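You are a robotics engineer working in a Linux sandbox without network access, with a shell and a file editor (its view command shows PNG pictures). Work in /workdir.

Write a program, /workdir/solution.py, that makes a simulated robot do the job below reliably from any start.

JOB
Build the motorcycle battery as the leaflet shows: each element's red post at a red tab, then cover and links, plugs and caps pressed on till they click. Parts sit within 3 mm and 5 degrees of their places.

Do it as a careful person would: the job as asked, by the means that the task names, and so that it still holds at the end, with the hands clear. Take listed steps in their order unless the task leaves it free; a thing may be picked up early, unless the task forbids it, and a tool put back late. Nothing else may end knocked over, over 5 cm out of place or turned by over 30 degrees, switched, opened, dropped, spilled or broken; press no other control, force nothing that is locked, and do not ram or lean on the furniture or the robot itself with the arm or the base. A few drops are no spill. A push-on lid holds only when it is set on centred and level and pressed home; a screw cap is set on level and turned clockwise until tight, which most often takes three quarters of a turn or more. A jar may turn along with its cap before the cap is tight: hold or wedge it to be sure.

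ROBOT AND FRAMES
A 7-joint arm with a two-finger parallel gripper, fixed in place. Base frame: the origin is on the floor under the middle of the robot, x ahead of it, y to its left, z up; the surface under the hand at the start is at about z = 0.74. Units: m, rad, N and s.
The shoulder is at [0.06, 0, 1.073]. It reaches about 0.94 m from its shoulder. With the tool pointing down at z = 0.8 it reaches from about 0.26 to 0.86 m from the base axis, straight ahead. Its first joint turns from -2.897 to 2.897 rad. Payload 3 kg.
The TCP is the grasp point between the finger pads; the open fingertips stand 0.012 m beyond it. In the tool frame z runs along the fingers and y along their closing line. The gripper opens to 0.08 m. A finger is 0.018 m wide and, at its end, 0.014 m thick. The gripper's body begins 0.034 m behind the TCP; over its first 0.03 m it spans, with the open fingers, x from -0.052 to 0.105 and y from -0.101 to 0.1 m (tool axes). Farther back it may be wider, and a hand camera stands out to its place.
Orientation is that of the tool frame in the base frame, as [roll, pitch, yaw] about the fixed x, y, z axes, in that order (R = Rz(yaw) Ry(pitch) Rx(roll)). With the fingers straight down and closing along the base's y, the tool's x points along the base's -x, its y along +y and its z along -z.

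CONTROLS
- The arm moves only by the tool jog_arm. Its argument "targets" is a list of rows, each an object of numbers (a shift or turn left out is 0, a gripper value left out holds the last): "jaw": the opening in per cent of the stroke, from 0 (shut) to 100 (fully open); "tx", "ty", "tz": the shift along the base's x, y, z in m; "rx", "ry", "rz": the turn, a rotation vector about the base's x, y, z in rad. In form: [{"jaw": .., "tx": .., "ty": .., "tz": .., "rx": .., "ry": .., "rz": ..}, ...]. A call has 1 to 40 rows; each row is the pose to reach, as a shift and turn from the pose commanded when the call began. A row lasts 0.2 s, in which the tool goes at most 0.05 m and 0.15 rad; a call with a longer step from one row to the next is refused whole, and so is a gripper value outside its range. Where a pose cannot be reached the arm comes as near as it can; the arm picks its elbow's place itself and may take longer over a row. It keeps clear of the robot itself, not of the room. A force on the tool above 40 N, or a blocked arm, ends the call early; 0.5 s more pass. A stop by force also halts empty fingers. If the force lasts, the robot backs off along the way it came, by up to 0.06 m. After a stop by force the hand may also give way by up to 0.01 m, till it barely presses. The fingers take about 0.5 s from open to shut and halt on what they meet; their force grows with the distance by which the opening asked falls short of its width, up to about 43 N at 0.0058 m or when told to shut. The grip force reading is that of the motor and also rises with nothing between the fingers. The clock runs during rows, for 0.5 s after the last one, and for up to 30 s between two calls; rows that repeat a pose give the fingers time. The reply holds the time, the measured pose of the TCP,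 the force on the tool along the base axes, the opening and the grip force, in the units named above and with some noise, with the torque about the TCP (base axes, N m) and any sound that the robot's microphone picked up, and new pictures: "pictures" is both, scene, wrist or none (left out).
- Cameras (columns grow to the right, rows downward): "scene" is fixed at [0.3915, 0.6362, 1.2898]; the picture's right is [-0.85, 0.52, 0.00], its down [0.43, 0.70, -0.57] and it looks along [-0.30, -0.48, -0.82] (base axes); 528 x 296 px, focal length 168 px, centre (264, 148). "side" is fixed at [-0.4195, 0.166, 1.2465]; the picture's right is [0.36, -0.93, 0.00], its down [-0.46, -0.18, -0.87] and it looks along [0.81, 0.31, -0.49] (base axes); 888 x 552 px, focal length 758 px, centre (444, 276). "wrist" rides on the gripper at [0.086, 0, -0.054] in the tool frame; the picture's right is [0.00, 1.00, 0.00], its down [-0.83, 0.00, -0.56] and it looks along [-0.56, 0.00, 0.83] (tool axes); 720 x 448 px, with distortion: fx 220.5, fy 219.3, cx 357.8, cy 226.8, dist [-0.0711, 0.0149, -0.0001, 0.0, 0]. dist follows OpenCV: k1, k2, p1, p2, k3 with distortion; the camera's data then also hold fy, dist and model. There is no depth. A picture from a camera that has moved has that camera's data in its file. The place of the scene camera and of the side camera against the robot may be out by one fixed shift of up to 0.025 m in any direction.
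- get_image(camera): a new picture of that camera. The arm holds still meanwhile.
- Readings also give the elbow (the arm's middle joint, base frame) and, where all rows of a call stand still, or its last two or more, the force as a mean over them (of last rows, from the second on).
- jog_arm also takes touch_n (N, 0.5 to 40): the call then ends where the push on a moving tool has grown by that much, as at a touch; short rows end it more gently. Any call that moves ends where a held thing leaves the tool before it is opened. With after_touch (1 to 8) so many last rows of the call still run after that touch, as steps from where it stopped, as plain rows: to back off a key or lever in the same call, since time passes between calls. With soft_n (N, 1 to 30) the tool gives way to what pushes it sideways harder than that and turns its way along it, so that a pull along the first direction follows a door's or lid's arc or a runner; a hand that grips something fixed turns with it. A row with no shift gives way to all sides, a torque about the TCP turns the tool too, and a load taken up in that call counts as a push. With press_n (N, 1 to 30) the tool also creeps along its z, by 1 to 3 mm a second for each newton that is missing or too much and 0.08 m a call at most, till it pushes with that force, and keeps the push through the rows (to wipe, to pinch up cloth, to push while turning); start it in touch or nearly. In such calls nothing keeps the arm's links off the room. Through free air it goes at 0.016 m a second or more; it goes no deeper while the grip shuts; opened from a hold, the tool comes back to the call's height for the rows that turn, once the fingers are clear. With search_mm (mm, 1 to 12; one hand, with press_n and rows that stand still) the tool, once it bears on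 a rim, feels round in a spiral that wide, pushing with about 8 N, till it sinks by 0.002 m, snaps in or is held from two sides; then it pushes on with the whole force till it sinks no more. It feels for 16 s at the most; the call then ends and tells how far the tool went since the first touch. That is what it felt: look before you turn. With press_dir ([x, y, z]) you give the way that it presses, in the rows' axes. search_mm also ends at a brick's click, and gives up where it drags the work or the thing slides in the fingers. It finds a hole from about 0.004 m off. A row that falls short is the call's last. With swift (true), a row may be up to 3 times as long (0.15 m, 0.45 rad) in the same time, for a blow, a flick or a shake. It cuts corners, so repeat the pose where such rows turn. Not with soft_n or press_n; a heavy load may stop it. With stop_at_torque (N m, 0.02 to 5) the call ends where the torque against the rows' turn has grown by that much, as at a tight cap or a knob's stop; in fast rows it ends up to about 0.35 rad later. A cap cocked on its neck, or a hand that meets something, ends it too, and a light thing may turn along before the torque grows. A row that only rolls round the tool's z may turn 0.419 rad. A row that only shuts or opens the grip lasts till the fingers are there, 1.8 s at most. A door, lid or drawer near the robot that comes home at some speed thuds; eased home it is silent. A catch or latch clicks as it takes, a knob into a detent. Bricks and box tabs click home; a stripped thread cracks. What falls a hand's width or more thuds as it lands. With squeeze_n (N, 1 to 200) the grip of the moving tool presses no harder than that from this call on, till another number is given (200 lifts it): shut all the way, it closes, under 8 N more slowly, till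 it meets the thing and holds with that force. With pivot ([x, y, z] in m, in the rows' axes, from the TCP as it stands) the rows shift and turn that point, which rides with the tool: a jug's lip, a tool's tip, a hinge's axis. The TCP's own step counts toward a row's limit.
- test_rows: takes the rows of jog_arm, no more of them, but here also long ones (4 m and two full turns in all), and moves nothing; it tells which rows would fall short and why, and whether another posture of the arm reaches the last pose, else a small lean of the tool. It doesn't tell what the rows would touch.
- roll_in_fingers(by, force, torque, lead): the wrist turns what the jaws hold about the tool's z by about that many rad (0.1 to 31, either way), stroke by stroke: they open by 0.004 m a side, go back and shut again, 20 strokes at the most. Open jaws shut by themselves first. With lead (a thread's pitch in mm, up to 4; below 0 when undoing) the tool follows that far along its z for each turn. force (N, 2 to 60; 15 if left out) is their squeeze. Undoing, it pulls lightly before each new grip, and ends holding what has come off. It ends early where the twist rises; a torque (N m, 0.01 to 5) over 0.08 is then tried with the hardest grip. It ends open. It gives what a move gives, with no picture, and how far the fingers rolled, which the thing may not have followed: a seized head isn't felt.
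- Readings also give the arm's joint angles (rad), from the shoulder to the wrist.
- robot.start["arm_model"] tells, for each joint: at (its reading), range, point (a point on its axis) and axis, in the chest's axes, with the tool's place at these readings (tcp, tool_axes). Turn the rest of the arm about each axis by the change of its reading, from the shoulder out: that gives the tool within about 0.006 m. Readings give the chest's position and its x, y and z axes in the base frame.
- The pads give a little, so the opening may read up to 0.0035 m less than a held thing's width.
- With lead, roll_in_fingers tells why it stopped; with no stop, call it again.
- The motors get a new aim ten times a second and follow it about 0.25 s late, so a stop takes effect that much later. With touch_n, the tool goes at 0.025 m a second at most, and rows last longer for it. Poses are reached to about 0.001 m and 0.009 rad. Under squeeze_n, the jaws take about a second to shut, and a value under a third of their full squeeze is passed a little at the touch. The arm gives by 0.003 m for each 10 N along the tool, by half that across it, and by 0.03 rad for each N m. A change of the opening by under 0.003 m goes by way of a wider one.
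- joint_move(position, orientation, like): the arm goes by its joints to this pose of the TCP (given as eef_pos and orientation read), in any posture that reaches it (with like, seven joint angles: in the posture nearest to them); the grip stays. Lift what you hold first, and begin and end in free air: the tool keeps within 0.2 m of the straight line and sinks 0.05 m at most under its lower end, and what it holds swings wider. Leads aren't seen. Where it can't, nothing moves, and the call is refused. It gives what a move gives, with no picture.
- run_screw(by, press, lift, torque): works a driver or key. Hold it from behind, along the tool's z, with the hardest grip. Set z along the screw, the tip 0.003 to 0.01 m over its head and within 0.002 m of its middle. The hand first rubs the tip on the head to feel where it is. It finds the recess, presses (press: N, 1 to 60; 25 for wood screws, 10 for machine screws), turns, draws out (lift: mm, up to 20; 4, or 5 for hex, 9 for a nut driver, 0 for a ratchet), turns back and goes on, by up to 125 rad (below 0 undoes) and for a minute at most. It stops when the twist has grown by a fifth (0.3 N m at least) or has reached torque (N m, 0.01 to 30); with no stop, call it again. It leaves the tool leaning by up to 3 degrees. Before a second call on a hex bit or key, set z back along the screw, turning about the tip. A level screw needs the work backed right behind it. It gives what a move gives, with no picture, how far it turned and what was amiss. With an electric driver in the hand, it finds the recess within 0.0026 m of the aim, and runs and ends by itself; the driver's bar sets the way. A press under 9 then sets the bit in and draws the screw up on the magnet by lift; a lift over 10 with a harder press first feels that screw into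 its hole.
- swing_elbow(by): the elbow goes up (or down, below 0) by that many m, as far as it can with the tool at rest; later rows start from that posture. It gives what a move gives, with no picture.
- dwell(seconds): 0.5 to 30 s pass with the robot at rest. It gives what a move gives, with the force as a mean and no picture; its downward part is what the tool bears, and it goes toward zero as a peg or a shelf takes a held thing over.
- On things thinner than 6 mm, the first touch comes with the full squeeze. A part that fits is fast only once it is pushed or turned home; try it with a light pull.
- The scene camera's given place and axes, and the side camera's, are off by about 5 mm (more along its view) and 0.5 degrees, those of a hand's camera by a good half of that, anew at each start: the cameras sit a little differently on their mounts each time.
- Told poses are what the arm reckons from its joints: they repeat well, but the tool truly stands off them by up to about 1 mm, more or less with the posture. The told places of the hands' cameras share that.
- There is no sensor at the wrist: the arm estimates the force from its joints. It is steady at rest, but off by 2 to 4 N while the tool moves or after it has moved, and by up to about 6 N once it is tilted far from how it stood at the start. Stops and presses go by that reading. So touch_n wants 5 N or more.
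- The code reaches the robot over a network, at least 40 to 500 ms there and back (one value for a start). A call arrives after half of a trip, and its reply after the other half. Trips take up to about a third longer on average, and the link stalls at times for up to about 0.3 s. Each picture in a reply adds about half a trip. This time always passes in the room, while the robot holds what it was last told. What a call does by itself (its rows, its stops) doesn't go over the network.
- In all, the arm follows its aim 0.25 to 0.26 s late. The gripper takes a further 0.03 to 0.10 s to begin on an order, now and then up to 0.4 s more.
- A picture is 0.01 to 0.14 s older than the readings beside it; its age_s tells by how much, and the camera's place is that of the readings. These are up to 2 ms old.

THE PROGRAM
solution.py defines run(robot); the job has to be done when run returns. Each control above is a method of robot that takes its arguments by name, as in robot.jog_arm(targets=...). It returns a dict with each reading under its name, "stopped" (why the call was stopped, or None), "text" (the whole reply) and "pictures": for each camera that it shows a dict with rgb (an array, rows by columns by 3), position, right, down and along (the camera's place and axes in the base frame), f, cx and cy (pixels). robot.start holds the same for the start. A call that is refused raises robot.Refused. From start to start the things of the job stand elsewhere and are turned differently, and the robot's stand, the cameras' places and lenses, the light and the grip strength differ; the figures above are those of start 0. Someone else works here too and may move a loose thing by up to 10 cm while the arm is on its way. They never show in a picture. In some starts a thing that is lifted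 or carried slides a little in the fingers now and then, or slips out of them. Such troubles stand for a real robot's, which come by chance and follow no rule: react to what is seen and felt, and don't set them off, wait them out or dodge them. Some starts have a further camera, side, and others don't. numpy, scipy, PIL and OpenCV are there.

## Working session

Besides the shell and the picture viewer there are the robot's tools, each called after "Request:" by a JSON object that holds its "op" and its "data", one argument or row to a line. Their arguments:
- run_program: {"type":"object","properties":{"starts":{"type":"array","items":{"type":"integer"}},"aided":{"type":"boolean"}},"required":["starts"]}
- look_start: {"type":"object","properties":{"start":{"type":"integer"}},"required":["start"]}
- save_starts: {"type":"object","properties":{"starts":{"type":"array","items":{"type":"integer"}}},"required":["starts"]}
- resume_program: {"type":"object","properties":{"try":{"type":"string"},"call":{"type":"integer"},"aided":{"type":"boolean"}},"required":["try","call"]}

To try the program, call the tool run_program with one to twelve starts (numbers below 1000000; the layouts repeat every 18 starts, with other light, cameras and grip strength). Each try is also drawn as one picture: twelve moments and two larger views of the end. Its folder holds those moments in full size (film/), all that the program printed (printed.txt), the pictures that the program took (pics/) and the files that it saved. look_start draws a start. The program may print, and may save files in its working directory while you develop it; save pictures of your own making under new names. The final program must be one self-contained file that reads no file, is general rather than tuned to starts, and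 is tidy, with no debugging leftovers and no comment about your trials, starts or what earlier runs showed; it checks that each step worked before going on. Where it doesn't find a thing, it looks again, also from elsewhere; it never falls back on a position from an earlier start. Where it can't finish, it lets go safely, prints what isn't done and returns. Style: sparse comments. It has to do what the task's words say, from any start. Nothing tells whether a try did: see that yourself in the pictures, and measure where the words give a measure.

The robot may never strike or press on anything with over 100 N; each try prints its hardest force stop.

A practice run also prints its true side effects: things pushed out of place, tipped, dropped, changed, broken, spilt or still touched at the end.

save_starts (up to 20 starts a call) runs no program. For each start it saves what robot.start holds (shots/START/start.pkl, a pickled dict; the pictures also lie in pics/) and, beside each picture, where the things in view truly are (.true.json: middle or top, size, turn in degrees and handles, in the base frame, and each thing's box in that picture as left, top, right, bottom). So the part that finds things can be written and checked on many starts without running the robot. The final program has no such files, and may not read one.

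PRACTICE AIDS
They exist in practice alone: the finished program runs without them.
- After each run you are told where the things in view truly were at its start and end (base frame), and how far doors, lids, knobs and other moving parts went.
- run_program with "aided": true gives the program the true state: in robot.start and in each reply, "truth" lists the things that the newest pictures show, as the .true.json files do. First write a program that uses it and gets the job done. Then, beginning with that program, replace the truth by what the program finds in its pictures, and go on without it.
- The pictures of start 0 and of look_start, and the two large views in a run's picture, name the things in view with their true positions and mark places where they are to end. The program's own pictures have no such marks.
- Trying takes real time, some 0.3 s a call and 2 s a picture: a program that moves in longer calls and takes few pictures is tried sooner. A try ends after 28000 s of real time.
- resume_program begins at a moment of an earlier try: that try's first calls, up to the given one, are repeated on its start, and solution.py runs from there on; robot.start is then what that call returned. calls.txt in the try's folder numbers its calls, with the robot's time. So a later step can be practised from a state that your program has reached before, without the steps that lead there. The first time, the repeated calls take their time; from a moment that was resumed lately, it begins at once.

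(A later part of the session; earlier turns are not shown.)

```bash
cd /workdir && sed -n 1,520p solution.py
```

```text
"""Builds the motorcycle battery of the leaflet, by the hand's camera and by touch.

The bench frame has its origin on the table under the middle of the case, x along the case and y away from the robot.
"""
import copy
import itertools
from dataclasses import dataclass, field
from functools import cached_property, lru_cache

import cv2
import numpy as np
from scipy.ndimage import grey_dilation, map_coordinates
from scipy.spatial.transform import Rotation

MM = 0.001
UP = np.array([0.0, 0.0, 1.0])
TABLE = 0.74


class Trouble(Exception):
    """A step did not go as planned, and may be tried again."""


class FellShort(Trouble):
    """The arm did not get to where it was sent."""


class Stuck(Exception):
    """The job can't be finished."""


# ---------------------------------------------------------------- poses

def pose(position=(0, 0, 0), rotvec=(0, 0, 0)):
    T = np.eye(4)
    T[:3, :3] = cv2.Rodrigues(np.array(rotvec, float))[0]
    T[:3, 3] = position
    return T


def shift(x=0.0, y=0.0, z=0.0):
    """A shift given in mm."""
    return pose(np.array([x, y, z]) * MM)


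def turn(axis, degrees):
    return pose(rotvec=np.radians(degrees) * np.eye(3)["xyz".index(axis)])


def pointing(heading, tilt=0):
    """The tool pointing down, with its camera looking toward the heading and lowered by the tilt."""
    return turn("z", heading) @ turn("y", 180 - tilt)


def inverse(T):
    return np.linalg.inv(T)


def carry(T, points):
    """Points moved by a pose, or by each of a stack of poses."""
    return points @ np.swapaxes(T[..., :3, :3], -1, -2) + (T[:3, 3] if T.ndim == 2 else T[:, None, :3, 3])


def rotvec(T):
    return Rotation.from_matrix(T[:3, :3]).as_rotvec()


def angle_between(A, B):
    return np.degrees(np.linalg.norm(rotvec(inverse(A) @ B)))


def tilt_of(T):
    return np.degrees(np.arccos(np.clip(T[2, 2], -1, 1)))


def distance(A, B):
    return np.linalg.norm(A[:3, 3] - B[:3, 3])


def bearing(v):
    return np.degrees(np.arctan2(v[1], v[0]))


def unit(v):
    v = np.asarray(v, float)
    return v / np.maximum(np.linalg.norm(v, axis=-1, keepdims=True), 1e-12)


def nudge(T, d):
    """T shifted by d[:3] and turned about its own origin by d[3:], both along the outer axes."""
    moved = pose(rotvec=d[3:]) @ T
    moved[:3, 3] = T[:3, 3] + d[:3]
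    return moved


def grid(*axes):
    return np.stack(np.meshgrid(*axes, indexing="ij"), -1).reshape(-1, len(axes)).astype(float)


# ---------------------------------------------------------------- solid models (built in mm)

def rectangle(length, width, z, x=0.0, y=0.0):
    return np.array([[x + sx * length / 2, y + sy * width / 2, z]
                     for sx, sy in ((-1, -1), (1, -1), (1, 1), (-1, 1))])


def circle(diameter, z, x=0.0, y=0.0, sides=24):
    a = np.arange(sides) * 2 * np.pi / sides
    return np.c_[x + diameter / 2 * np.cos(a), y + diameter / 2 * np.sin(a), np.full(sides, float(z))]


class Shape:
    """Convex solids, and the edges that a picture of them shows.

    A cue names the colour that an edge has on its inner side; edges without one aren't looked for.
    """

    def __init__(self, spacing=2.03):
        self.spacing = spacing
        self.solids, self.corners, self.bores, self.rows, self.cues = [], [], [], [], []

    def edge(self, a, b, face, other, cue, crease):
        count = max(1, round(np.linalg.norm(b - a) / self.spacing))
        for t in (np.arange(count) + 0.5) / count:
            self.rows.append(np.r_[(a + t * (b - a)) * MM, unit(b - a), face, other, crease])
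            self.cues.append(cue)

    def solid(self, low, high, cue=None, creases=False, rims=(True, True)):
        """The hull of two level polygons, one above the other."""
        following = np.roll(np.arange(len(low)), -1)
        sides = unit(np.cross(low[following] - low, high - low))
        normals = np.vstack([sides, UP, -UP])
        on_face = np.vstack([low, high[0], low[0]])
        self.solids.append((normals, np.sum(normals * on_face, 1) * MM, cue))
        self.corners.append(np.vstack([low, high]) * MM)
        for i, j in enumerate(following if cue else ()):
            self.edge(low[j], high[j], sides[i], sides[j], cue, False)
            if rims[0]:
                self.edge(low[j], low[i], -UP, sides[i], cue, False)
            if rims[1]:
                self.edge(high[i], high[j], UP, sides[i], cue, creases)
        return self

    def box(self, length, width, z0, z1, x=0.0, y=0.0, **options):
        return self.solid(rectangle(length, width, z0, x, y), rectangle(length, width, z1, x, y), **options)

    def cone(self, d0, d1, z0, z1, x=0.0, y=0.0, **options):
        return self.solid(circle(d0, z0, x, y), circle(d1, z1, x, y), **options)

    def mark(self, a, b, cue, normal=UP):
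        """A line on a face; the cue lies to the left of the way from a to b."""
        self.edge(np.array(a, float), np.array(b, float), normal, 0 * UP, cue, False)
        return self

    def outline(self, points, cue, normal=UP):
        for a, b in zip(points, np.roll(points, -1, 0)):
            self.mark(a, b, cue, normal)
        return self

    def bore(self, diameter, z, x, y=0.0, cue="dark"):
        self.bores.append(circle(diameter, z, x, y, 16) * MM)
        return self.outline(circle(diameter, z, x, y, 16), cue)

    def done(self):
        rows = np.array(self.rows).reshape(-1, 13)
        self.points, self.along, self.face, self.other = (rows[:, i:i + 3] for i in (0, 3, 6, 9))
        self.crease, self.cues = rows[:, 12] > 0, np.array(self.cues)
        self.hull = np.vstack(self.corners)
        self.middle = (self.hull.min(0) + self.hull.max(0)) / 2
        self.radius = np.linalg.norm(self.hull - self.middle, axis=1).max()
        return self

    def hides(self, eye, points, margin=-0.2 * MM, only=None):
        """Which sight lines from the eye to the points (own axes) pass through the shape."""
        hidden = np.zeros(len(points), bool)
        rays = points - eye
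        t = np.clip(rays @ (self.middle - eye) / np.sum(rays * rays, 1), 0, 1)
        near = np.flatnonzero(np.linalg.norm(eye + t[:, None] * rays - self.middle, axis=1) < self.radius + abs(margin))
        for normals, offsets, cue in self.solids:
            if not len(near) or only not in (None, cue):
                continue
            rate = rays[near] @ normals.T
            t = (offsets + margin - normals @ eye) / np.where(np.abs(rate) < 1e-12, 1e-12, rate)
            enter = np.where(rate <= -1e-12, t, 0).max(1)
            leave = np.where(rate > -1e-12, t, 1).min(1)
            hidden[near] |= enter < np.minimum(leave, 1)
        return hidden

    def clearance(self, points):
        """About how far each point (own axes) is outside the shape."""
        return np.min([(points @ normals.T - offsets).max(-1) for normals, offsets, _ in self.solids], 0)


# ---------------------------------------------------------------- the things (origin under the middle)

CELLS = (np.arange(6) - 2.5) * 33
TABS = np.c_[CELLS, [-49, 49] * 3]
POST = 26
RIM = 105
STRIP_TOP = 13
OPEN_TO_TAKE, OPEN_TO_LEAVE, WIDE_OPEN = 12, 5.5, 80
STRIP_HOLES = (np.arange(6) - 2.5) * 45


def case_shape():
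    shape = Shape(4.03).box(201, 101, 0, RIM).outline(rectangle(201, 101, RIM), "light")
    for x in CELLS:
        shape.outline(rectangle(30, 95, RIM, x), "dark")
    return shape.done()


def element_shape(fallen=False):
    """Upright, its outer plates are in shadow; fallen, they show olive within a bluish frame."""
    width, plate = (88, "olive") if fallen else (91.3, "dark")
    shape = Shape().box(23.1, width, 0, 78.4).box(17, 93, 0, 82.5)
    for side in (-1, 1):
        normal, x, y = np.array([side, 0.0, 0.0]), side * 11.55, side * width / 2
        shape.mark((x, -y, 0), (x, y, 0), "either", normal)
        shape.mark((x, y, 12), (x, y, 78.4), plate, normal).mark((x, -y, 78.4), (x, -y, 12), plate, normal)
        for span in ((-44, -36), (-16, 16), (36, 44)):
            a, b = span[::-1] if fallen else span
            shape.mark((x, side * a, 78.4), (x, side * b, 78.4), plate if fallen else "blue", normal)
    for y, cue in ((-POST, "red"), (POST, None)):
        shape.box(25.9, 15.6, 83.7, 90.8, y=y, cue=cue)
        shape.cone(8.7, 8.7, 90.8, 107.6, y=y, cue=cue, rims=(False, False))
        shape.cone(8.7, 4.4, 107.6, 113, y=y, cue=cue, rims=(False, True))
    return shape.outline(rectangle(25.9, 15.6, 90.8, y=POST), "either").done()


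def cover_shape():
    shape = Shape(3.03).box(209, 109, 0, 15, cue="dark").box(196, 22, 15, 26, cue="dark", creases=True)
    shape.outline(circle(25, 15, CELLS[0], -POST), "red").outline(circle(25, 15, CELLS[-1], -POST), "blue")
    for x in CELLS:
        for y, z in ((-POST, 15), (0, 26), (POST, 15)):
            shape.bore(12, z, x, y)
    return shape.done()


def link_shape():
    """A link mirrors what is around it, so its edges may be lighter or darker on either side."""
    shape = Shape(1.53).box(49.6, 16.8, 0, 7.6, cue="either", creases=True)
    shape.solid(rectangle(20, 16.8, 7.6), rectangle(13, 16.8, 23), cue="either", creases=True, rims=(False, True))
    for x in (-16.5, 16.5):
        shape.bore(11.5, 7.6, x, cue="either").outline(circle(11.5, 0, x, 0, 16)[::-1], "either", -UP)
    return shape.done()


def plug_shape():
    shape = Shape(1.53).cone(9, 9, 0, 8.7, cue="yellow", rims=(True, False)).cone(18.3, 18.3, 8.7, 24.9, cue="yellow")
    return shape.cone(18.3, 16, 24.9, 27, cue="yellow", rims=(False, True)).done()


def cap_shape(colour):
    return Shape(1.53).cone(19, 19, 0, 22.7, cue=colour).cone(19, 15, 22.7, 26, cue=colour, rims=(False, True)).done()


def strip_shape():
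    shape = Shape(4.03).box(260, 32, 0, STRIP_TOP).outline(rectangle(260, 32, STRIP_TOP), "light")
    for x in STRIP_HOLES:
        shape.bore(12, STRIP_TOP, x)
    return shape.done()


def leaflet_shape():
    """A board that leans back on its stand, with its origin in the middle of its lower edge."""
    shape = Shape(12.03).solid(rectangle(430, 170, 0, y=85), rectangle(430, 12, 255, y=164))
    normal = unit([0, -255, 158])
    shape.mark((-213, 0, 1), (213, 0, 1), "light", normal)
    shape.mark((213, 0, 1), (213, 79, 128), "light", normal).mark((-213, 79, 128), (-213, 0, 1), "light", normal)
    return shape.done()


def pocket_shape():
    shape = Shape().box(48, 108, -5, 0)
    for side in (-1, 1):
        shape.box(5, 106, 0, 19, x=side * 18).box(41, 5, 0, 19, y=side * 50.5)
    return shape.done()


def tabs_shape():
    shape = Shape()
    for x, y in TABS:
        shape.box(30, 14, RIM - 22, RIM + 1, x, y)
    return shape.done()


CASE, STRIP, LEAFLET, FALLEN_ELEMENT = case_shape(), strip_shape(), leaflet_shape(), element_shape(fallen=True)
RED_TABS, RED_POST = tabs_shape(), Shape().box(26, 16, 83, 91, y=-POST).box(9, 9, 91, 113, y=-POST).done()
NEST = Shape().box(254, 152, 0, 9).box(222, 122, 0, 26).done()
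POCKET, POST_TIP = pocket_shape(), Shape().cone(9, 9, 100, 113).done()
TERMINAL_MARK = Shape().cone(26, 26, 14, 15.5, y=-POST).box(13, 13, 14, 15.5, y=-POST - 20).done()
CAP_MOUTH = Shape(1.53).cone(19, 19, 0, 26).outline(circle(12, 0, sides=20)[::-1], "dark", -UP).done()
NEXT_STATION = Shape().box(200, 700, 0, 150, x=640, y=100).done()


@lru_cache(None)
def hand_shape(opening):
    """What the hand hides from its own camera (tool axes), at an opening in whole mm."""
    shape = Shape().box(44, 204, -70, -34)
    for side in (-1, 1):
        inner = side * opening / 2
        shape.box(19, 15, -9, 12.5, y=inner + side * 7).box(22, 27, -35, -22, y=inner + side * 14)
        shape.solid(rectangle(22, 16, -22, y=inner + side * 19), rectangle(20, 12, -8, y=inner + side * 9))
    return shape.done()


def box_skin(low, high, step):
    """Points on the faces of a box."""
    axes = [np.linspace(a, b, 1 + int(np.ceil((b - a) / step))) for a, b in zip(low, high)]
    points = grid(*axes)
    return points[np.any(np.isclose(points, low) | np.isclose(points, high), 1)]


@lru_cache(None)
def hand_points(shut, opened):
    """Points on the hand (tool axes) while its jaws move between two openings, and which of them are fingertips."""
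    a, b = shut / 2, opened / 2
    pad = box_skin((-9, a, -8), (9, b + 14, 12), 7)
    finger = np.vstack([pad, box_skin((-10, a + 6, -34), (10, b + 27, -18), 11)])
    rest = np.vstack([box_skin((-22, -101, -34), (22, 101, -34), 12), box_skin((-31, -102, -90), (31, 102, -48), 16),
                      box_skin((-52, -18, -86), (-31, 18, -46), 12), box_skin((64, -22, -88), (110, 22, -66), 12),
                      box_skin((40, -22, -58), (96, 22, -46), 12), box_skin((-45, -45, -150), (45, 45, -100), 30)])
    points = np.vstack([finger, finger * [1, -1, 1], rest])
    return points * MM, points[:, 2] > -9


@dataclass(eq=False)
class Kind:
    """A sort of part, with the ways it may rest, be held and be set in (mm, degrees).

    Each grip gives the heading of the tool on the part, the part's width there, places for the TCP and a cost.
    The tool may lean so far when it sets the part in; flats are points, with their normals, to press on.
    Let go in one of its tips, it drops onto its base. A picture shows it if the needed share of its edges is met.
    """
    name: str
    count: int
    shape: Shape
    grips: list
    angles: range
    spins: range
    entry: float
    cue: str = None
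    clicks: bool = False
    lean: float = 31
    flats: list = ()
    tips: list = ()
    needed: float = 0.4

    @cached_property
    def rests(self):
        """Groups of poses on a level surface: upright, upside down and on its side."""
        def resting(R):
            corners = carry(R, self.shape.hull)
            return pose(-np.r_[carry(R, self.shape.middle)[:2], corners[:, 2].min()]) @ R
        yaws = range(0, 180, 12) if len(self.spins) == 2 else [0]
        return [[turn("z", yaw) @ resting(turn("x", roll)) for yaw in span]
                for roll, span in ((0, yaws), (180, yaws), (90, range(0, 360, 15)))]

    @cached_property
    def filling(self):
        """Points all through the part, measured from its middle."""
        points = grid(*[np.arange(-24, 25, 6)] * 3) * MM
        return points[self.shape.clearance(points + self.shape.middle) < -0.3 * MM]

    @cached_property
    def grasps(self):
        """Tool poses on the part that give the pads enough hold, with the width and a cost for each."""
        groups = []
        for heading, width, holds, extra in self.grips:
            poses = np.array([turn("z", heading) @ shift(x, 0, z) @ pointing(0, angle)
                              for x, z in holds for angle in self.angles])
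            pad = grid(np.arange(-8, 9), [width / 2 - 0.5], np.arange(-7, 12)) * MM
            hand = hand_points(width + 2, width + OPEN_TO_TAKE)[0]
            contact = np.array([np.sum(self.shape.clearance(carry(G, pad)) < 0) for G in poses])
            contact = contact * [self.shape.clearance(carry(G, hand)).min() > 0.5 * MM for G in poses]
            contact = contact / contact.max()
            aside = np.linalg.norm(poses[:, :2, 3], axis=1) / MM
            cost = extra + 2 * (1 - contact) + (aside / 70) ** 2 + aside / 100
            good = contact > (0.25 if extra else 0.45)
            groups.append((poses[good], np.full(good.sum(), width), cost[good]))
        return tuple(np.concatenate(column) for column in zip(*groups))


def tipped(axis, degrees, half_base):
    return [shift(z=half_base * np.sin(np.radians(degrees))) @ turn(axis, way * degrees) for way in (-1, 1)]


ALL_ROUND = range(-180, 180, 5)
SMALL_HOLDS = np.vstack([grid([0], [24.5, 26, 27.5]), grid([-7.5, 7.5], [10, 17, 23])])
END_HOLDS = np.vstack([grid([0], [13.5, 15, 16.5]), grid([-7.5, 7.5], [4, 10, 16])])
RIB_HOLDS = grid([-80, -66, -45, -20, 0, 20, 45, 66, 80], [28, 29.5, 31])
POST_HOLDS = [(0, 107), (-4, 107), (4, 107), (-4, 103), (4, 103)]
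ELEMENT = Kind("element", 6, element_shape(), [(heading, 60.7, POST_HOLDS, 0) for heading in (0, 180)],
               range(-130, 140, 10), range(1), 93, lean=3,
               flats=[(point, point * [1, 0, 0] / 11.5) for point in grid((-11.5, 11.5), [0], [42])])
COVER = Kind("cover", 1, cover_shape(), [(heading, 22, RIB_HOLDS, 0) for heading in (0, 180)],
             range(-30, 50, 5), range(1), 26, lean=50,
             flats=[(point, UP) for point in grid(range(-92, 100, 46), (-42, 42), [15])])
LINK = Kind("link", 5, link_shape(), [(0, 16.8, SMALL_HOLDS, 0), (90, 49.6, END_HOLDS, 2)],
            ALL_ROUND, range(0, 360, 180), 11, "grey", tips=tipped("x", 25, 8.4), needed=0.6)
PLUG = Kind("plug", 6, plug_shape(), [(0, 18.3, SMALL_HOLDS, 0)],
            ALL_ROUND, range(0, 360, 10), 9, "yellow", clicks=True)
RED_CAP, BLUE_CAP = (Kind(f"{colour} cap", 1, cap_shape(colour), [(0, 19, SMALL_HOLDS, 0)],
                          ALL_ROUND, range(0, 360, 10), 11, colour, clicks=True, tips=tipped("y", 15, 9.5))
                     for colour in ("red", "blue"))
SMALL_KINDS = (PLUG, RED_CAP, BLUE_CAP, LINK)


# ---------------------------------------------------------------- pictures

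NOMINAL_MOUNT = shift(86, 0, -54.7) @ turn("y", -34.2) @ turn("z", 90)
TABLE_COLOUR = np.array([195, 182, 150], np.float32)
EDGE_NOISE, BLEED = 0.7, 0.4


class View:
    """A picture from the hand's camera, with the tool's pose and opening when it was taken."""

    def __init__(self, picture, tool, width, mount, gain):
        self.rgb = picture["rgb"] * np.asarray(gain, np.float32)
        self.focal = np.array([picture["f"], picture.get("fy", picture["f"])])
        self.centre = np.array([picture["cx"], picture["cy"]]) - 0.5
        self.dist = np.asarray(picture.get("dist", np.zeros(5)), float)
        self.size = np.array(self.rgb.shape[1::-1])
        self.tool, self.hand = tool, hand_shape(round(width / MM))
        self.camera = tool @ mount
        self.masks = {}

    @property
    def eye(self):
        return self.camera[:3, 3]

    def mounted(self, mount):
        view = copy.copy(self)
        view.camera = self.tool @ mount
        return view

    def bend(self, xy):
        k1, k2, p1, p2, k3 = self.dist
        x, y = xy[..., 0], xy[..., 1]
        r2 = np.minimum(x * x + y * y, 9.0)
        radial = 1 + r2 * (k1 + r2 * (k2 + r2 * k3))
        return np.stack([x * radial + 2 * p1 * x * y + p2 * (r2 + 2 * x * x),
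                         y * radial + p1 * (r2 + 2 * y * y) + 2 * p2 * x * y], -1)

    def project(self, points):
        q = (points - self.eye) @ self.camera[:3, :3]
        return self.bend(q[..., :2] / np.maximum(q[..., 2:], 1e-3)) * self.focal + self.centre

    def unbend(self, pixels):
        bent = (np.asarray(pixels, float) - self.centre) / self.focal
        xy = bent.copy()
        for _ in range(10):
            xy += bent - self.bend(xy)
        return xy

    def on_level(self, pixels, z):
        """Where the sight lines of the pixels reach a height."""
        xy = self.unbend(pixels)
        rays = np.concatenate([xy, np.ones_like(xy[..., :1])], -1) @ self.camera[:3, :3].T
        return self.eye + rays * (z - self.eye[2]) / np.minimum(rays[..., 2:], -1e-3)

    def inside(self, pixels, border=3):
        return np.all((pixels >= border) & (pixels <= self.size - 1 - border), -1)

    def sample(self, pixels):
        pixels = np.asarray(pixels, np.float32)
        return cv2.remap(self.rgb, pixels[..., 0], pixels[..., 1], cv2.INTER_CUBIC, borderMode=cv2.BORDER_REPLICATE)

    def hidden(self, points, blockers, margin=0.7 * MM):
        hidden = ~self.inside(self.project(points))
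        for shape, T in [(self.hand, self.tool), *blockers]:
            back = inverse(T)
            hidden |= shape.hides(carry(back, self.eye), carry(back, points), margin)
        return hidden

    def coloured(self, cue):
        r, g, b = np.moveaxis(cv2.GaussianBlur(self.rgb, (0, 0), 0.7), -1, 0)
        total = r + g + b + 30
        if cue == "red":
            return (r - g) / total > 0.17
        if cue == "blue":
            return (b - r) / total > 0.12
        if cue == "yellow":
            return ((g - b) / total > 0.15) & (g > 0.6 * r)
        if cue in ("lead", "bright grey"):
            tint = cv2.GaussianBlur((b - r) / total, (0, 0), 1)
            return (tint > (-0.008 if cue == "lead" else -0.04)) & (tint < 0.06) & (total > 270) & (total < 750)
        return ((b - r > -0.048 * total) | (total < 240) & (b - r > -0.07 * total)) & (b - r < 0.1 * total)

    def blobs(self, cue, least=5, but=()):
        """The middles of the patches of a colour, but for where certain bodies are."""
        mask = self.coloured(cue).astype(np.uint8)
        if but:
            pixels = np.argwhere(mask)
            mask[tuple(pixels.T)] = ~self.hidden(self.on_level(pixels[:, ::-1], TABLE), but, 4 * MM)
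        _, _, stats, middles = cv2.connectedComponentsWithStats(mask)
        return middles[1:][stats[1:, cv2.CC_STAT_AREA] >= least]

    def silhouette(self, shape, T, border=3, bores=True):
        """A small image of the shape, 1 inside and -1 in a band around it, and the pixel of its first corner."""
        pixels = [self.project(carry(T, corners)) for corners in shape.corners]
        low = np.floor(np.vstack(pixels).min(0)).astype(int) - border
        size = np.minimum(np.ceil(np.vstack(pixels).max(0)).astype(int) + border + 1 - low, 300)

        def drawn(polygons):
            fine = np.zeros(3 * size[::-1], np.uint8)
            for corners in polygons:
                cv2.fillConvexPoly(fine, cv2.convexHull(np.round(3 * (corners - low) + 1).astype(np.int32)), 1)
            return fine[1::3, 1::3].astype(np.float32)

        inner, holes = drawn(pixels), drawn(self.project(carry(T, rim)) for rim in shape.bores if bores)
        return inner * (2 - holes) - cv2.dilate(inner, np.ones((2 * border - 1,) * 2, np.uint8)), low


def edge_maps(view, cue, known):
    """For each of eight directions, how clear an edge the view shows close to a colour, but for on known bodies."""
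    level = np.log(view.rgb + 25)
    dx, dy = (cv2.Sobel(level, cv2.CV_32F, *order) / 8 for order in ((1, 0), (0, 1)))
    doubled = np.mean((dx + 1j * dy) ** 2, -1)
```

```bash
cd /workdir && sed -n 520,900p solution.py
```

```text
    doubled = np.mean((dx + 1j * dy) ** 2, -1)
    slope = np.sqrt(np.abs(doubled))
    clear = (slope / np.maximum(cv2.dilate(slope, np.ones((3, 3))), 0.05)) ** 2
    clear *= cv2.dilate(cv2.erode(view.coloured(cue).astype(np.uint8), np.ones((3, 3))), np.ones((9, 9)))
    for shape, T in known:
        template, low = view.silhouette(shape, T, 2, bores=False)
        clear *= window(np.abs(template), -low, view.size) == 0
    return np.array([clear * np.cos(np.angle(doubled) / 2 - k * np.pi / 8) ** 8 for k in range(8)], np.float32)


def edge_score(view, maps, shape, spot, turns, offsets, blur):
    """How well a shape's edges meet those of the maps, for each of its turns and the offsets (mm) from a spot."""
    maps = np.sqrt(np.array([cv2.GaussianBlur(image, (0, 0), blur) for image in maps]) * blur + 0.02)
    maps -= 0.7 * maps.mean(0) + 0.3 * maps.min()
    points, along, face, other = (rows[::4] for rows in (shape.points - shape.middle, shape.along, shape.face, shape.other))
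    to_pixels = np.swapaxes(turns, 1, 2) @ (view.project(spot + np.eye(3) * MM) - view.project(spot))
    sight = unit(view.eye - spot) @ turns
    front, second, tangent = sight @ face.T, sight @ other.T, along @ to_pixels
    weight = np.where(front * second > 0, 0.6 * (np.sum(face * other, 1) < 0.7), 1) * (np.maximum(front, second) > 0.1)
    weight = weight * np.linalg.norm(tangent, axis=-1)
    weight = (weight / np.sqrt(weight.sum(1, keepdims=True) + 1e-6)).astype(np.float32)
    direction = np.round(np.arctan2(tangent[..., 0], -tangent[..., 1]) * 8 / np.pi).astype(int) % 8
    cells = direction * maps[0].size + np.round(points / MM @ to_pixels).astype(int) @ [1, view.size[0]]
    middles = np.round(view.project(spot + offsets * MM)).astype(int) @ [1, view.size[0]]
    return sum(maps.take(cells[:, i, None] + middles, mode="clip") * weight[:, i, None] for i in range(len(points)))


def window(image, low, size):
    """A part of an image, with zeros beyond its border."""
    return cv2.warpAffine(image, np.float32([[1, 0, -low[0]], [0, 1, -low[1]]]), (int(size[0]), int(size[1])),
                          flags=cv2.INTER_NEAREST)


def likeness(mask, template):
    """How well a silhouette fits at each place of a mask (1 coloured, -1 not, 0 out of sight); 1 is a perfect fit."""
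    inner = np.maximum(template, 0)
    filled = cv2.matchTemplate(mask, inner, cv2.TM_CCORR)
    spilled = cv2.matchTemplate(np.maximum(mask, 0), inner - template, cv2.TM_CCORR)
    return (filled - spilled) / max(inner.sum(), 1)


def cue_level(cue, rgb):
    """How much of the cue a colour has, in steps of about one clear edge."""
    r, g, b = np.moveaxis(np.maximum(rgb, 0), -1, 0)
    total = r + g + b + 30
    if cue in ("light", "dark", "either"):
        return np.log(total) * (-10 if cue == "dark" else 10)
    if cue == "olive":
        return 35 * (r - b) / total - 2 * np.log(total)
    return {"red": 12 * (r - g), "blue": 12 * (b - r), "yellow": 18 * (g - b)}[cue] / (total + 250)


def visible_edges(view, shape, T, blockers):
    """The edge points that the view should show: their indices, the ways into the shape, and their cues."""
    eye = carry(inverse(T), view.eye)
    sight = unit(eye - shape.points)
    front, second = np.sum(shape.face * sight, 1), np.sum(shape.other * sight, 1)
    marks = ~shape.other.any(1)
    contour = np.where(marks, front > 0.2, front * second < 0)
    crease = shape.crease & (front > 0.15) & (second > 0.15)
    index = np.flatnonzero(contour | crease)
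    index = index[~shape.hides(eye, shape.points[index])]
    index = index[~view.hidden(carry(T, shape.points[index]), blockers)]
    inward = np.where((front[index] > 0)[:, None], np.cross(shape.face[index], shape.along[index]),
                      np.cross(shape.along[index], shape.other[index]))
    # A contour that has more of the same colour right behind it doesn't show.
    outward = unit(np.cross(shape.along[index], sight[index]))
    outward *= -np.sign(np.sum(outward * inward, 1))[:, None]
    beyond = eye + 3 * (shape.points[index] + 0.8 * MM * outward - eye)
    keep = np.ones(len(index), bool)
    for cue in set(shape.cues[index]):
        same = (shape.cues[index] == cue) & ~marks[index] & ~crease[index]
        keep[same] = ~shape.hides(eye, beyond[same], 0, cue)
    return index[keep], inward[keep], np.where(crease[index], "light", shape.cues[index])[keep]


def find_edges(view, shape, T, blockers, reach):
    """Edge points of the shape, the pixels where the view shows them, their outward normals there, how clear they
    are, and how much lighter their inner side is."""
    index, inward, cues = visible_edges(view, shape, T, blockers)
    points = shape.points[index]
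    if not len(points):
        return points, np.zeros((0, 2)), np.zeros((0, 2)), np.zeros(0), np.zeros(0)
    pixels = view.project(carry(T, points))
    tangent = unit(view.project(carry(T, points + 1e-4 * shape.along[index])) - pixels)
    normal = tangent[:, ::-1] * [1, -1]
    normal *= -np.sign(np.sum(normal * (view.project(carry(T, points + 1e-4 * inward)) - pixels), 1))[:, None]
    steps = np.arange(-reach - 2, reach + 2.01, 0.5)
    line = pixels[:, None] + steps[:, None] * normal[:, None]
    profile = sum(view.sample(line + k * tangent[:, None]) for k in (-0.8, 0, 0.8)) / 3
    slope = np.linalg.norm(profile[:, 2:] - profile[:, :-2], axis=2)
    contrast = np.zeros((len(points), len(steps) - 8))
    for cue in set(cues):
        level = cue_level(cue, profile[cues == cue])
        wide, narrow = level[:, 1:-7] - level[:, 7:-1], 2.5 * (level[:, 3:-5] - level[:, 5:-3])
        sign = np.sign(wide) if cue == "either" else 1
        contrast[cues == cue] = np.minimum(sign * wide, sign * narrow)
    before, here, after = slope[:, 2:-4], slope[:, 3:-3], slope[:, 4:-2]
    strength = np.clip(contrast, 0, 1) * np.clip(here / 10, 0, 1) * ((here >= before) & (here > after))
    merit = strength * (1 + 0.15 * np.log1p(np.maximum(contrast, 0))) * np.exp(-0.5 * (steps[4:-4] / reach) ** 2)
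    best = np.arange(len(points)), merit.argmax(1)
    fine = 0.25 * (after - before)[best] / np.maximum((2 * here - before - after)[best], 1e-6)
    offset = steps[4:-4][best[1]] + np.clip(fine, -0.3, 0.3)
    light = cue_level("light", profile)
    return (points, pixels + offset[:, None] * normal, normal, strength[best],
            np.tanh((light[:, :-8] - light[:, 8:])[best] / 10))


def adjust(scene, count, reaches):
    """Fit count unknowns, each thought to be within about 1 of 0, to the edges in pictures.

    scene(x) lists (view, shape, pose, blockers). Gives x, the share of edge points that were met, and their number.
    One more unknown tells how far light areas bleed into dark ones.
    """
    count += 1
    x = np.zeros(count)
    for reach in reaches:
        found = [find_edges(*item, reach) for item in scene(x[:-1])]
        strength, lighter = (np.concatenate([edges[i] for edges in found]) for i in (3, 4))

        def misses(y):
            return BLEED * y[-1] * lighter + np.concatenate(
                [np.sum((view.project(carry(T, points)) - pixels) * normal, 1)
                 for (view, _, T, _), (points, pixels, normal, _, _) in zip(scene(y[:-1]), found)])

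        miss = misses(x)
        slopes = np.array([misses(x + step) - miss for step in 0.01 * np.eye(count)]).T / 0.01
        for scale in (0.7, 0.4, 0.25, 0.25):
            weight = strength / (1 + (miss / (scale * reach)) ** 2) ** 2 / EDGE_NOISE ** 2
            step = -np.linalg.solve(slopes.T @ (slopes * weight[:, None]) + np.eye(count),
                                    slopes.T @ (weight * miss) + x)
            x, miss = x + step, miss + slopes @ step
    return x[:-1], np.sum(np.minimum(1, 2 * strength) * (np.abs(miss) < 0.8)) / max(len(miss), 1), len(miss)


def in_si(spread):
    return np.r_[np.array(spread[:3]) * MM, np.radians(spread[3:])]


def fit(views, shape, T, spread, blockers=(), reaches=(4, 2.5, 1.5), pivot=None):
    """Fit a pose that may be off by the spread (mm, degrees) along and about the pivot's axes."""
    pivot = pose(carry(T, shape.middle)) if pivot is None else pivot
    ways, local = np.diag(in_si(spread))[np.nonzero(spread)], inverse(pivot) @ T

    def moved(x):
        return pivot @ pose(*np.split(x @ ways, 2)) @ local

    x, support, count = adjust(lambda x: [(view, shape, moved(x), blockers) for view in views], len(ways), reaches)
    return moved(x), support, count


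def sweep(views, shape, poses, blockers, offset=4 * MM):
    """The one among many poses at which the shape is most clearly lighter than what is around its marks."""
    light = np.flatnonzero(shape.cues == "light")
    light = light[::max(1, len(light) // 30)]
    inward = np.cross(shape.face[light], shape.along[light])
    probes = np.vstack([shape.points[light] + offset * inward, shape.points[light] - offset * inward])
    score = np.zeros(len(poses))
    for view in views:
        level = np.where(table_in_sight(view, blockers, 20) > 0, cue_level("light", view.rgb), np.nan)
        level = np.pad(level, 1, constant_values=np.nan)
        for part in np.array_split(np.arange(len(poses)), 1 + len(poses) // 5000):
            pixels = np.clip(view.project(carry(poses[part], probes)) + 1.5, 0, view.size + 1).astype(int)
            inner, outer = np.split(level[pixels[..., 1], pixels[..., 0]], 2, axis=1)
            score[part] += np.nansum(np.clip(inner - outer, -1, 1), 1)
    return poses[score.argmax()]


def table_in_sight(view, blockers, height, within=None):
    """A mask of the pixels whose sight lines come down to a height (mm) over the table unhindered."""
    columns, rows = (np.arange(1.5, size, 4) for size in view.size)
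    points = view.on_level(grid(rows, columns)[:, ::-1], TABLE + height * MM)
    free = np.ones(len(points), bool) if within is None else within(points)
    free[free] = ~view.hidden(points[free], blockers, 2.5 * MM)
    free = free.reshape(len(rows), len(columns)).astype(np.float32)
    return cv2.resize(free, tuple(view.size), interpolation=cv2.INTER_NEAREST)


# ---------------------------------------------------------------- what stands where

SIGHT_RANGE = 0.4


@dataclass(eq=False)
class Thing:
    kind: Kind
    pose: np.ndarray
    views: list = field(default_factory=list)
    perched: bool = False  # a small part that doesn't lie flat on the table

    @property
    def body(self):
        return self.kind.shape, self.pose

    @property
    def middle(self):
        return carry(self.pose, self.kind.shape.middle)

    def overlaps(self, other):
        if np.linalg.norm(self.middle - other.middle) > self.kind.shape.radius + other.kind.shape.radius:
            return False
        return other.kind.shape.clearance(carry(inverse(other.pose) @ self.pose, self.kind.shape.points)).min() < -4 * MM


def find_case(view):
    """The bench frame, from the pattern of the red tabs on the case; None if the view doesn't show it."""
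    tabs = TABS * MM @ [1, 1j]
    spots = view.on_level(view.blobs("red", 4), TABLE + (RIM - 4) * MM)[:, :2] @ [1, 1j]
    guesses = []
    for a, b in itertools.permutations(spots, 2):
        for first in (0, 2) if abs(abs(b - a) - 66 * MM) < 8 * MM else ():
            expected = a + (tabs - tabs[first]) * (b - a) / abs(b - a)
            nearest = spots[np.abs(expected[:, None] - spots).argmin(1)]
            met = np.abs(nearest - expected) < 14 * MM
            if met.sum() >= 4:
                along = np.sum((nearest[met] - nearest[met].mean()) * np.conj(tabs[met] - tabs[met].mean()))
                along /= abs(along)
                guesses.append((met.sum(), np.mean(nearest[met] - tabs[met] * along), along))
    fits = []
    for _, middle, along in sorted(guesses, key=lambda guess: -guess[0])[:12]:
        along *= np.sign((middle * np.conj(along)).imag)
        guess = pose((middle.real, middle.imag, TABLE), UP * np.angle(along))
        bench, support, count = fit([view], CASE, guess, (8, 8, 3, 0, 0, 3), reaches=(6, 4, 2.5, 1.5))
        if support > 0.55 and count > 250:
            fits.append((support, pose(UP * (TABLE - bench[2, 3])) @ bench))
    return max(fits, key=lambda result: result[0], default=(0, None))[1]


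def white_balance(view, bench):
    spots = carry(bench, grid(range(-150, 400, 10), range(-200, 100, 10), [0]) * MM)
    spots = spots[~view.hidden(spots, [(CASE, bench)])]
    return TABLE_COLOUR / np.median(view.sample(view.project(spots)[None])[0], 0)


def calibrate(views, bench):
    """The camera's true mount and the bench frame, from views of the empty case with the tool turned many ways."""
    mount_spread, bench_spread = in_si((3, 3, 3, 0.4, 0.4, 0.4)), in_si((8, 8, 0, 0, 0, 2))

    def solved(x):
        return nudge(NOMINAL_MOUNT, x[:6] * mount_spread), nudge(bench, x[6:] * bench_spread)

    def scene(x):
        mount, frame = solved(x)
        return [(view.mounted(mount), CASE, frame, []) for view in views]

    x, support, _ = adjust(scene, 12, (12, 9, 6, 4, 3, 2, 1.5, 1.5))
    return (*solved(x), support)


def element_probes():
    """Points on and by an element with their normals, and how much it counts if they look red or bluish."""
    red = np.vstack([grid([-9, 9], [-POST - 5, -POST + 5], [88]), grid([0], [-POST], [96, 102, 108])])
    groups = [(red, 0 * UP, (2, 0)), (red * [1, -1, 1], 0 * UP, (-1, 1)),
              (grid([0], (-POST - 15, -POST + 15, POST - 15, POST + 15), (100, 110)), 0 * UP, (-1, 0)),
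              (grid([0], [-42, -12, 0, 12, 42], [82]), UP, (-0.5, 1)), (grid([0], range(-40, 41, 20), [0]), -UP, (-0.5, 1))]
    for side in (-1, 1):
        frame = np.vstack([grid([side * 10], (-46.5, 46.5), range(4, 80, 12)),
                           grid([side * 10], (-40, -13, 0, 13, 40), (-0.5, 80.5))])
        inside = np.vstack([grid([side * 11.5], (-36, 36), (10, 30, 50, 70)), grid([side * 11.5], (-12, 12), (10, 40, 70))])
        groups += [(grid([0], [side * 46], range(10, 80, 15)), (0, side, 0), (-0.5, 1)),
                   (frame, (side, 0, 0), (0, 1)), (inside, (side, 0, 0), (-1, -2))]
    return [np.vstack([np.broadcast_to(group[i], (len(group[0]), len(group[i]) if i else 3)) for group in groups])
            for i in range(3)]


def evolve(x, score, spreads):
    """A few good ones, bred from the best of many guesses; score(x, coarseness) rates them."""
    random = np.random.default_rng(0)
    x = x[np.argsort(-score(x, 1.15))[:40]]
    for coarseness in np.geomspace(1, 0.15, 8):
        tries = x[:, None] + coarseness * random.normal(size=(len(x), 60, 6)) * spreads
        scores = score(tries.reshape(-1, 6), coarseness).reshape(len(x), -1)
        x = np.take_along_axis(tries, np.argsort(-scores)[:, :6, None], 1).mean(1)
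        x = x[np.argsort(-scores.max(1))[:max(6, len(x) * 3 // 4)]]
    return x


def leaning(x):
    """Poses at the origin that are spun by x[:, 2] and then leant by the rotation vectors x[:, :2]."""
    poses = np.tile(np.eye(4), (len(x), 1, 1))
    poses[:, :3, :3] = (Rotation.from_rotvec(x[:, :3] * [1, 1, 0]) * Rotation.from_rotvec(x[:, :3] * UP)).as_matrix()
    return poses


def fallen_guesses(view, pixel, levels):
    """Poses of an element, in any attitude and resting on one of the levels (mm), whose red post is at a pixel."""
    points, normals, shown = element_probes()
    r, g, b = np.moveaxis(cv2.GaussianBlur(view.rgb, (0, 0), 0.8), -1, 0)
    blue = (b - r) / (r + g + b + 30)
    bluish = np.maximum(cv2.morphologyEx(blue, cv2.MORPH_TOPHAT, np.ones((9, 9))) / 0.02 - 0.4, blue / 0.02 + 2)
    maps = np.clip(np.dstack([view.coloured("red"), bluish]), 0, 1).astype(np.float32)
    maps[..., 1] *= 1 - cv2.dilate(maps[..., 0], np.ones((3, 3)))
    strap = np.array([0, -POST, 95]) * MM
    extremes = np.vstack([ELEMENT.shape.corners[0], ELEMENT.shape.corners[4][24]]) - strap

    def placed(x):
        poses = leaning(x)
        height = np.maximum(x[:, 3], 0) * MM - carry(poses, extremes)[..., 2].min(1)
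        poses[:, :3, 3] = view.on_level(pixel + x[:, 4:], TABLE + height[:, None]) - poses[:, :3, :3] @ strap
        return poses

    def score(x, coarseness):
        blur = 0.7 + 2 * coarseness
        poses, blurred = placed(x), cv2.GaussianBlur(cv2.dilate(maps, np.ones((1 + int(blur),) * 2)), (0, 0), blur)
        probes = carry(poses, points * MM)
        facing = np.sum(unit(view.eye - probes) * (normals @ np.swapaxes(poses[:, :3, :3], 1, 2)), -1)
        column, row = np.moveaxis(np.clip(view.project(probes) + 0.5, 0, view.size - 1).astype(int), -1, 0)
        return np.sum(np.sum(blurred[row, column] * shown, -1) * np.where(normals.any(1), np.clip(4 * facing, 0, 1), 1), 1)

    x = grid(*[np.linspace(-1.8, 1.8, 17)] * 2, np.arange(24) * np.pi / 12, levels, [0], [0])
    return placed(evolve(x[np.linalg.norm(x[:, :2], axis=1) < 1.95], score, [0.12, 0.12, 0.12, 8, 4, 4]))


def fit_large(view, kind, guesses, blockers, reaches):
    """The best fit of an element or the cover from several guesses; a level pose is preferred if it fits as well."""
    def fitted(T):
        shape = FALLEN_ELEMENT if kind is ELEMENT and tilt_of(T) > 25 else kind.shape
        return fit([view], shape, T, (4, 4, 3, 3, 3, 4), blockers, reaches)

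    def merit(result):
        return result[1] * min(result[2], 120)

    T, support, count = max(map(fitted, guesses), key=merit)
    if tilt_of(T) > 4 and 0.35 < support < 0.9:
        # The many straight edges of a fallen part can hold the fit a little off its true pose.
        fits = [fitted(pose(way * 3 * MM) @ T) for way in np.vstack([np.eye(3), -np.eye(3)])]
        T, support, count = max(fits + [(T, support, count)], key=merit)
    if tilt_of(T) < (50 if kind is ELEMENT else 4):
        levels = TABLE + np.array([0, 5] if kind is ELEMENT else [0]) * MM
        z, top = levels[np.abs(levels - T[2, 3]).argmin()], 0.8 * kind.shape.hull.max(0) * UP
        z = T[2, 3] if T[2, 3] > z + 5 * MM and tilt_of(T) < 4 else z
        level = pose(view.on_level(view.project(carry(T, top)), z + top[2]) - top) @ turn("z", bearing(T[:3, 0]))
        upright = fit([view], kind.shape, level, (3, 3, 0, 0, 0, 2), blockers)
        if upright[1] > support - 0.1:
            return upright
    return T, support, count


def end_for_end(views, kind, T, blockers):
    """A part's pose, reversed if it is a cap and the views clearly show that its mouth is at the other end."""
    if kind not in (RED_CAP, BLUE_CAP):
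        return T
    reverse = T @ shift(z=26) @ turn("x", 180)
    (_, here, count), (_, there, _) = (fit(views, CAP_MOUTH, P, (0.5, 0.5, 0.5, 0, 0, 0), blockers, (2, 1.5))
                                       for P in (T, reverse))
    return reverse if there > 0.85 or count > 15 and here < 0.35 else T


class World:
    """The bench with its fixtures, the loose parts on it and the parts that are built in."""

    def __init__(self, bench, views):
        self.bench, self.case, self.cover = bench, bench, None
        self.loose, self.built, self.holes = [], [], []
        self.unmapped = 30 * MM  # the height that things not yet seen may reach
        self.upset = False  # whether parts may have fallen
        self.fixtures = [(CASE, bench), (NEST, bench), (NEXT_STATION, bench)]
        self.front_edge, self.tape = self.find_front_edge(views[0]), self.find_tape(views)
        self.find_fixture(views, LEAFLET, range(-300, 400, 12), range(120, 340, 4), np.arange(-30, 31, 1.5))
        strip = self.find_fixture(views, STRIP, range(-200, 400, 4), range(-220, -80, 3), (-3, 0, 3))
        if strip is not None:
            self.holes = [strip @ shift(x, 0, STRIP_TOP - 8.7) for x in STRIP_HOLES]

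    def find_front_edge(self, view):
        ys = np.arange(-400, -160, 2)
        pixels = view.project(carry(self.bench, grid(ys, np.arange(-100, 300, 10), [0])[:, [1, 0, 2]] * MM))
        pixels = pixels.reshape(len(ys), -1, 2)
        level = cue_level("yellow", view.sample(pixels)) - cue_level("yellow", TABLE_COLOUR)
        other = np.mean(view.inside(pixels) & (np.abs(level) > 0.3), 1) > 0.5
        return ys[other].max(initial=ys[0])

    def find_tape(self, views):
        """The x of the yellow line that runs across the bench."""
        xs, ys = np.arange(300, 540, 2), np.arange(-220, 100, 10)
        points = carry(self.bench, grid(xs, ys, [0]) * MM)
        yellow = np.zeros(len(points))
        for view in views:
            column, row = np.clip(view.project(points) + 0.5, 0, view.size - 1).astype(int).T
            yellow += view.coloured("yellow")[row, column] & ~view.hidden(points, self.fixtures[:2])
        yellow = np.convolve(yellow.reshape(len(xs), -1).sum(1), np.ones(7), "same")
        return xs[yellow.argmax()] if yellow.max() > 50 else np.inf
```

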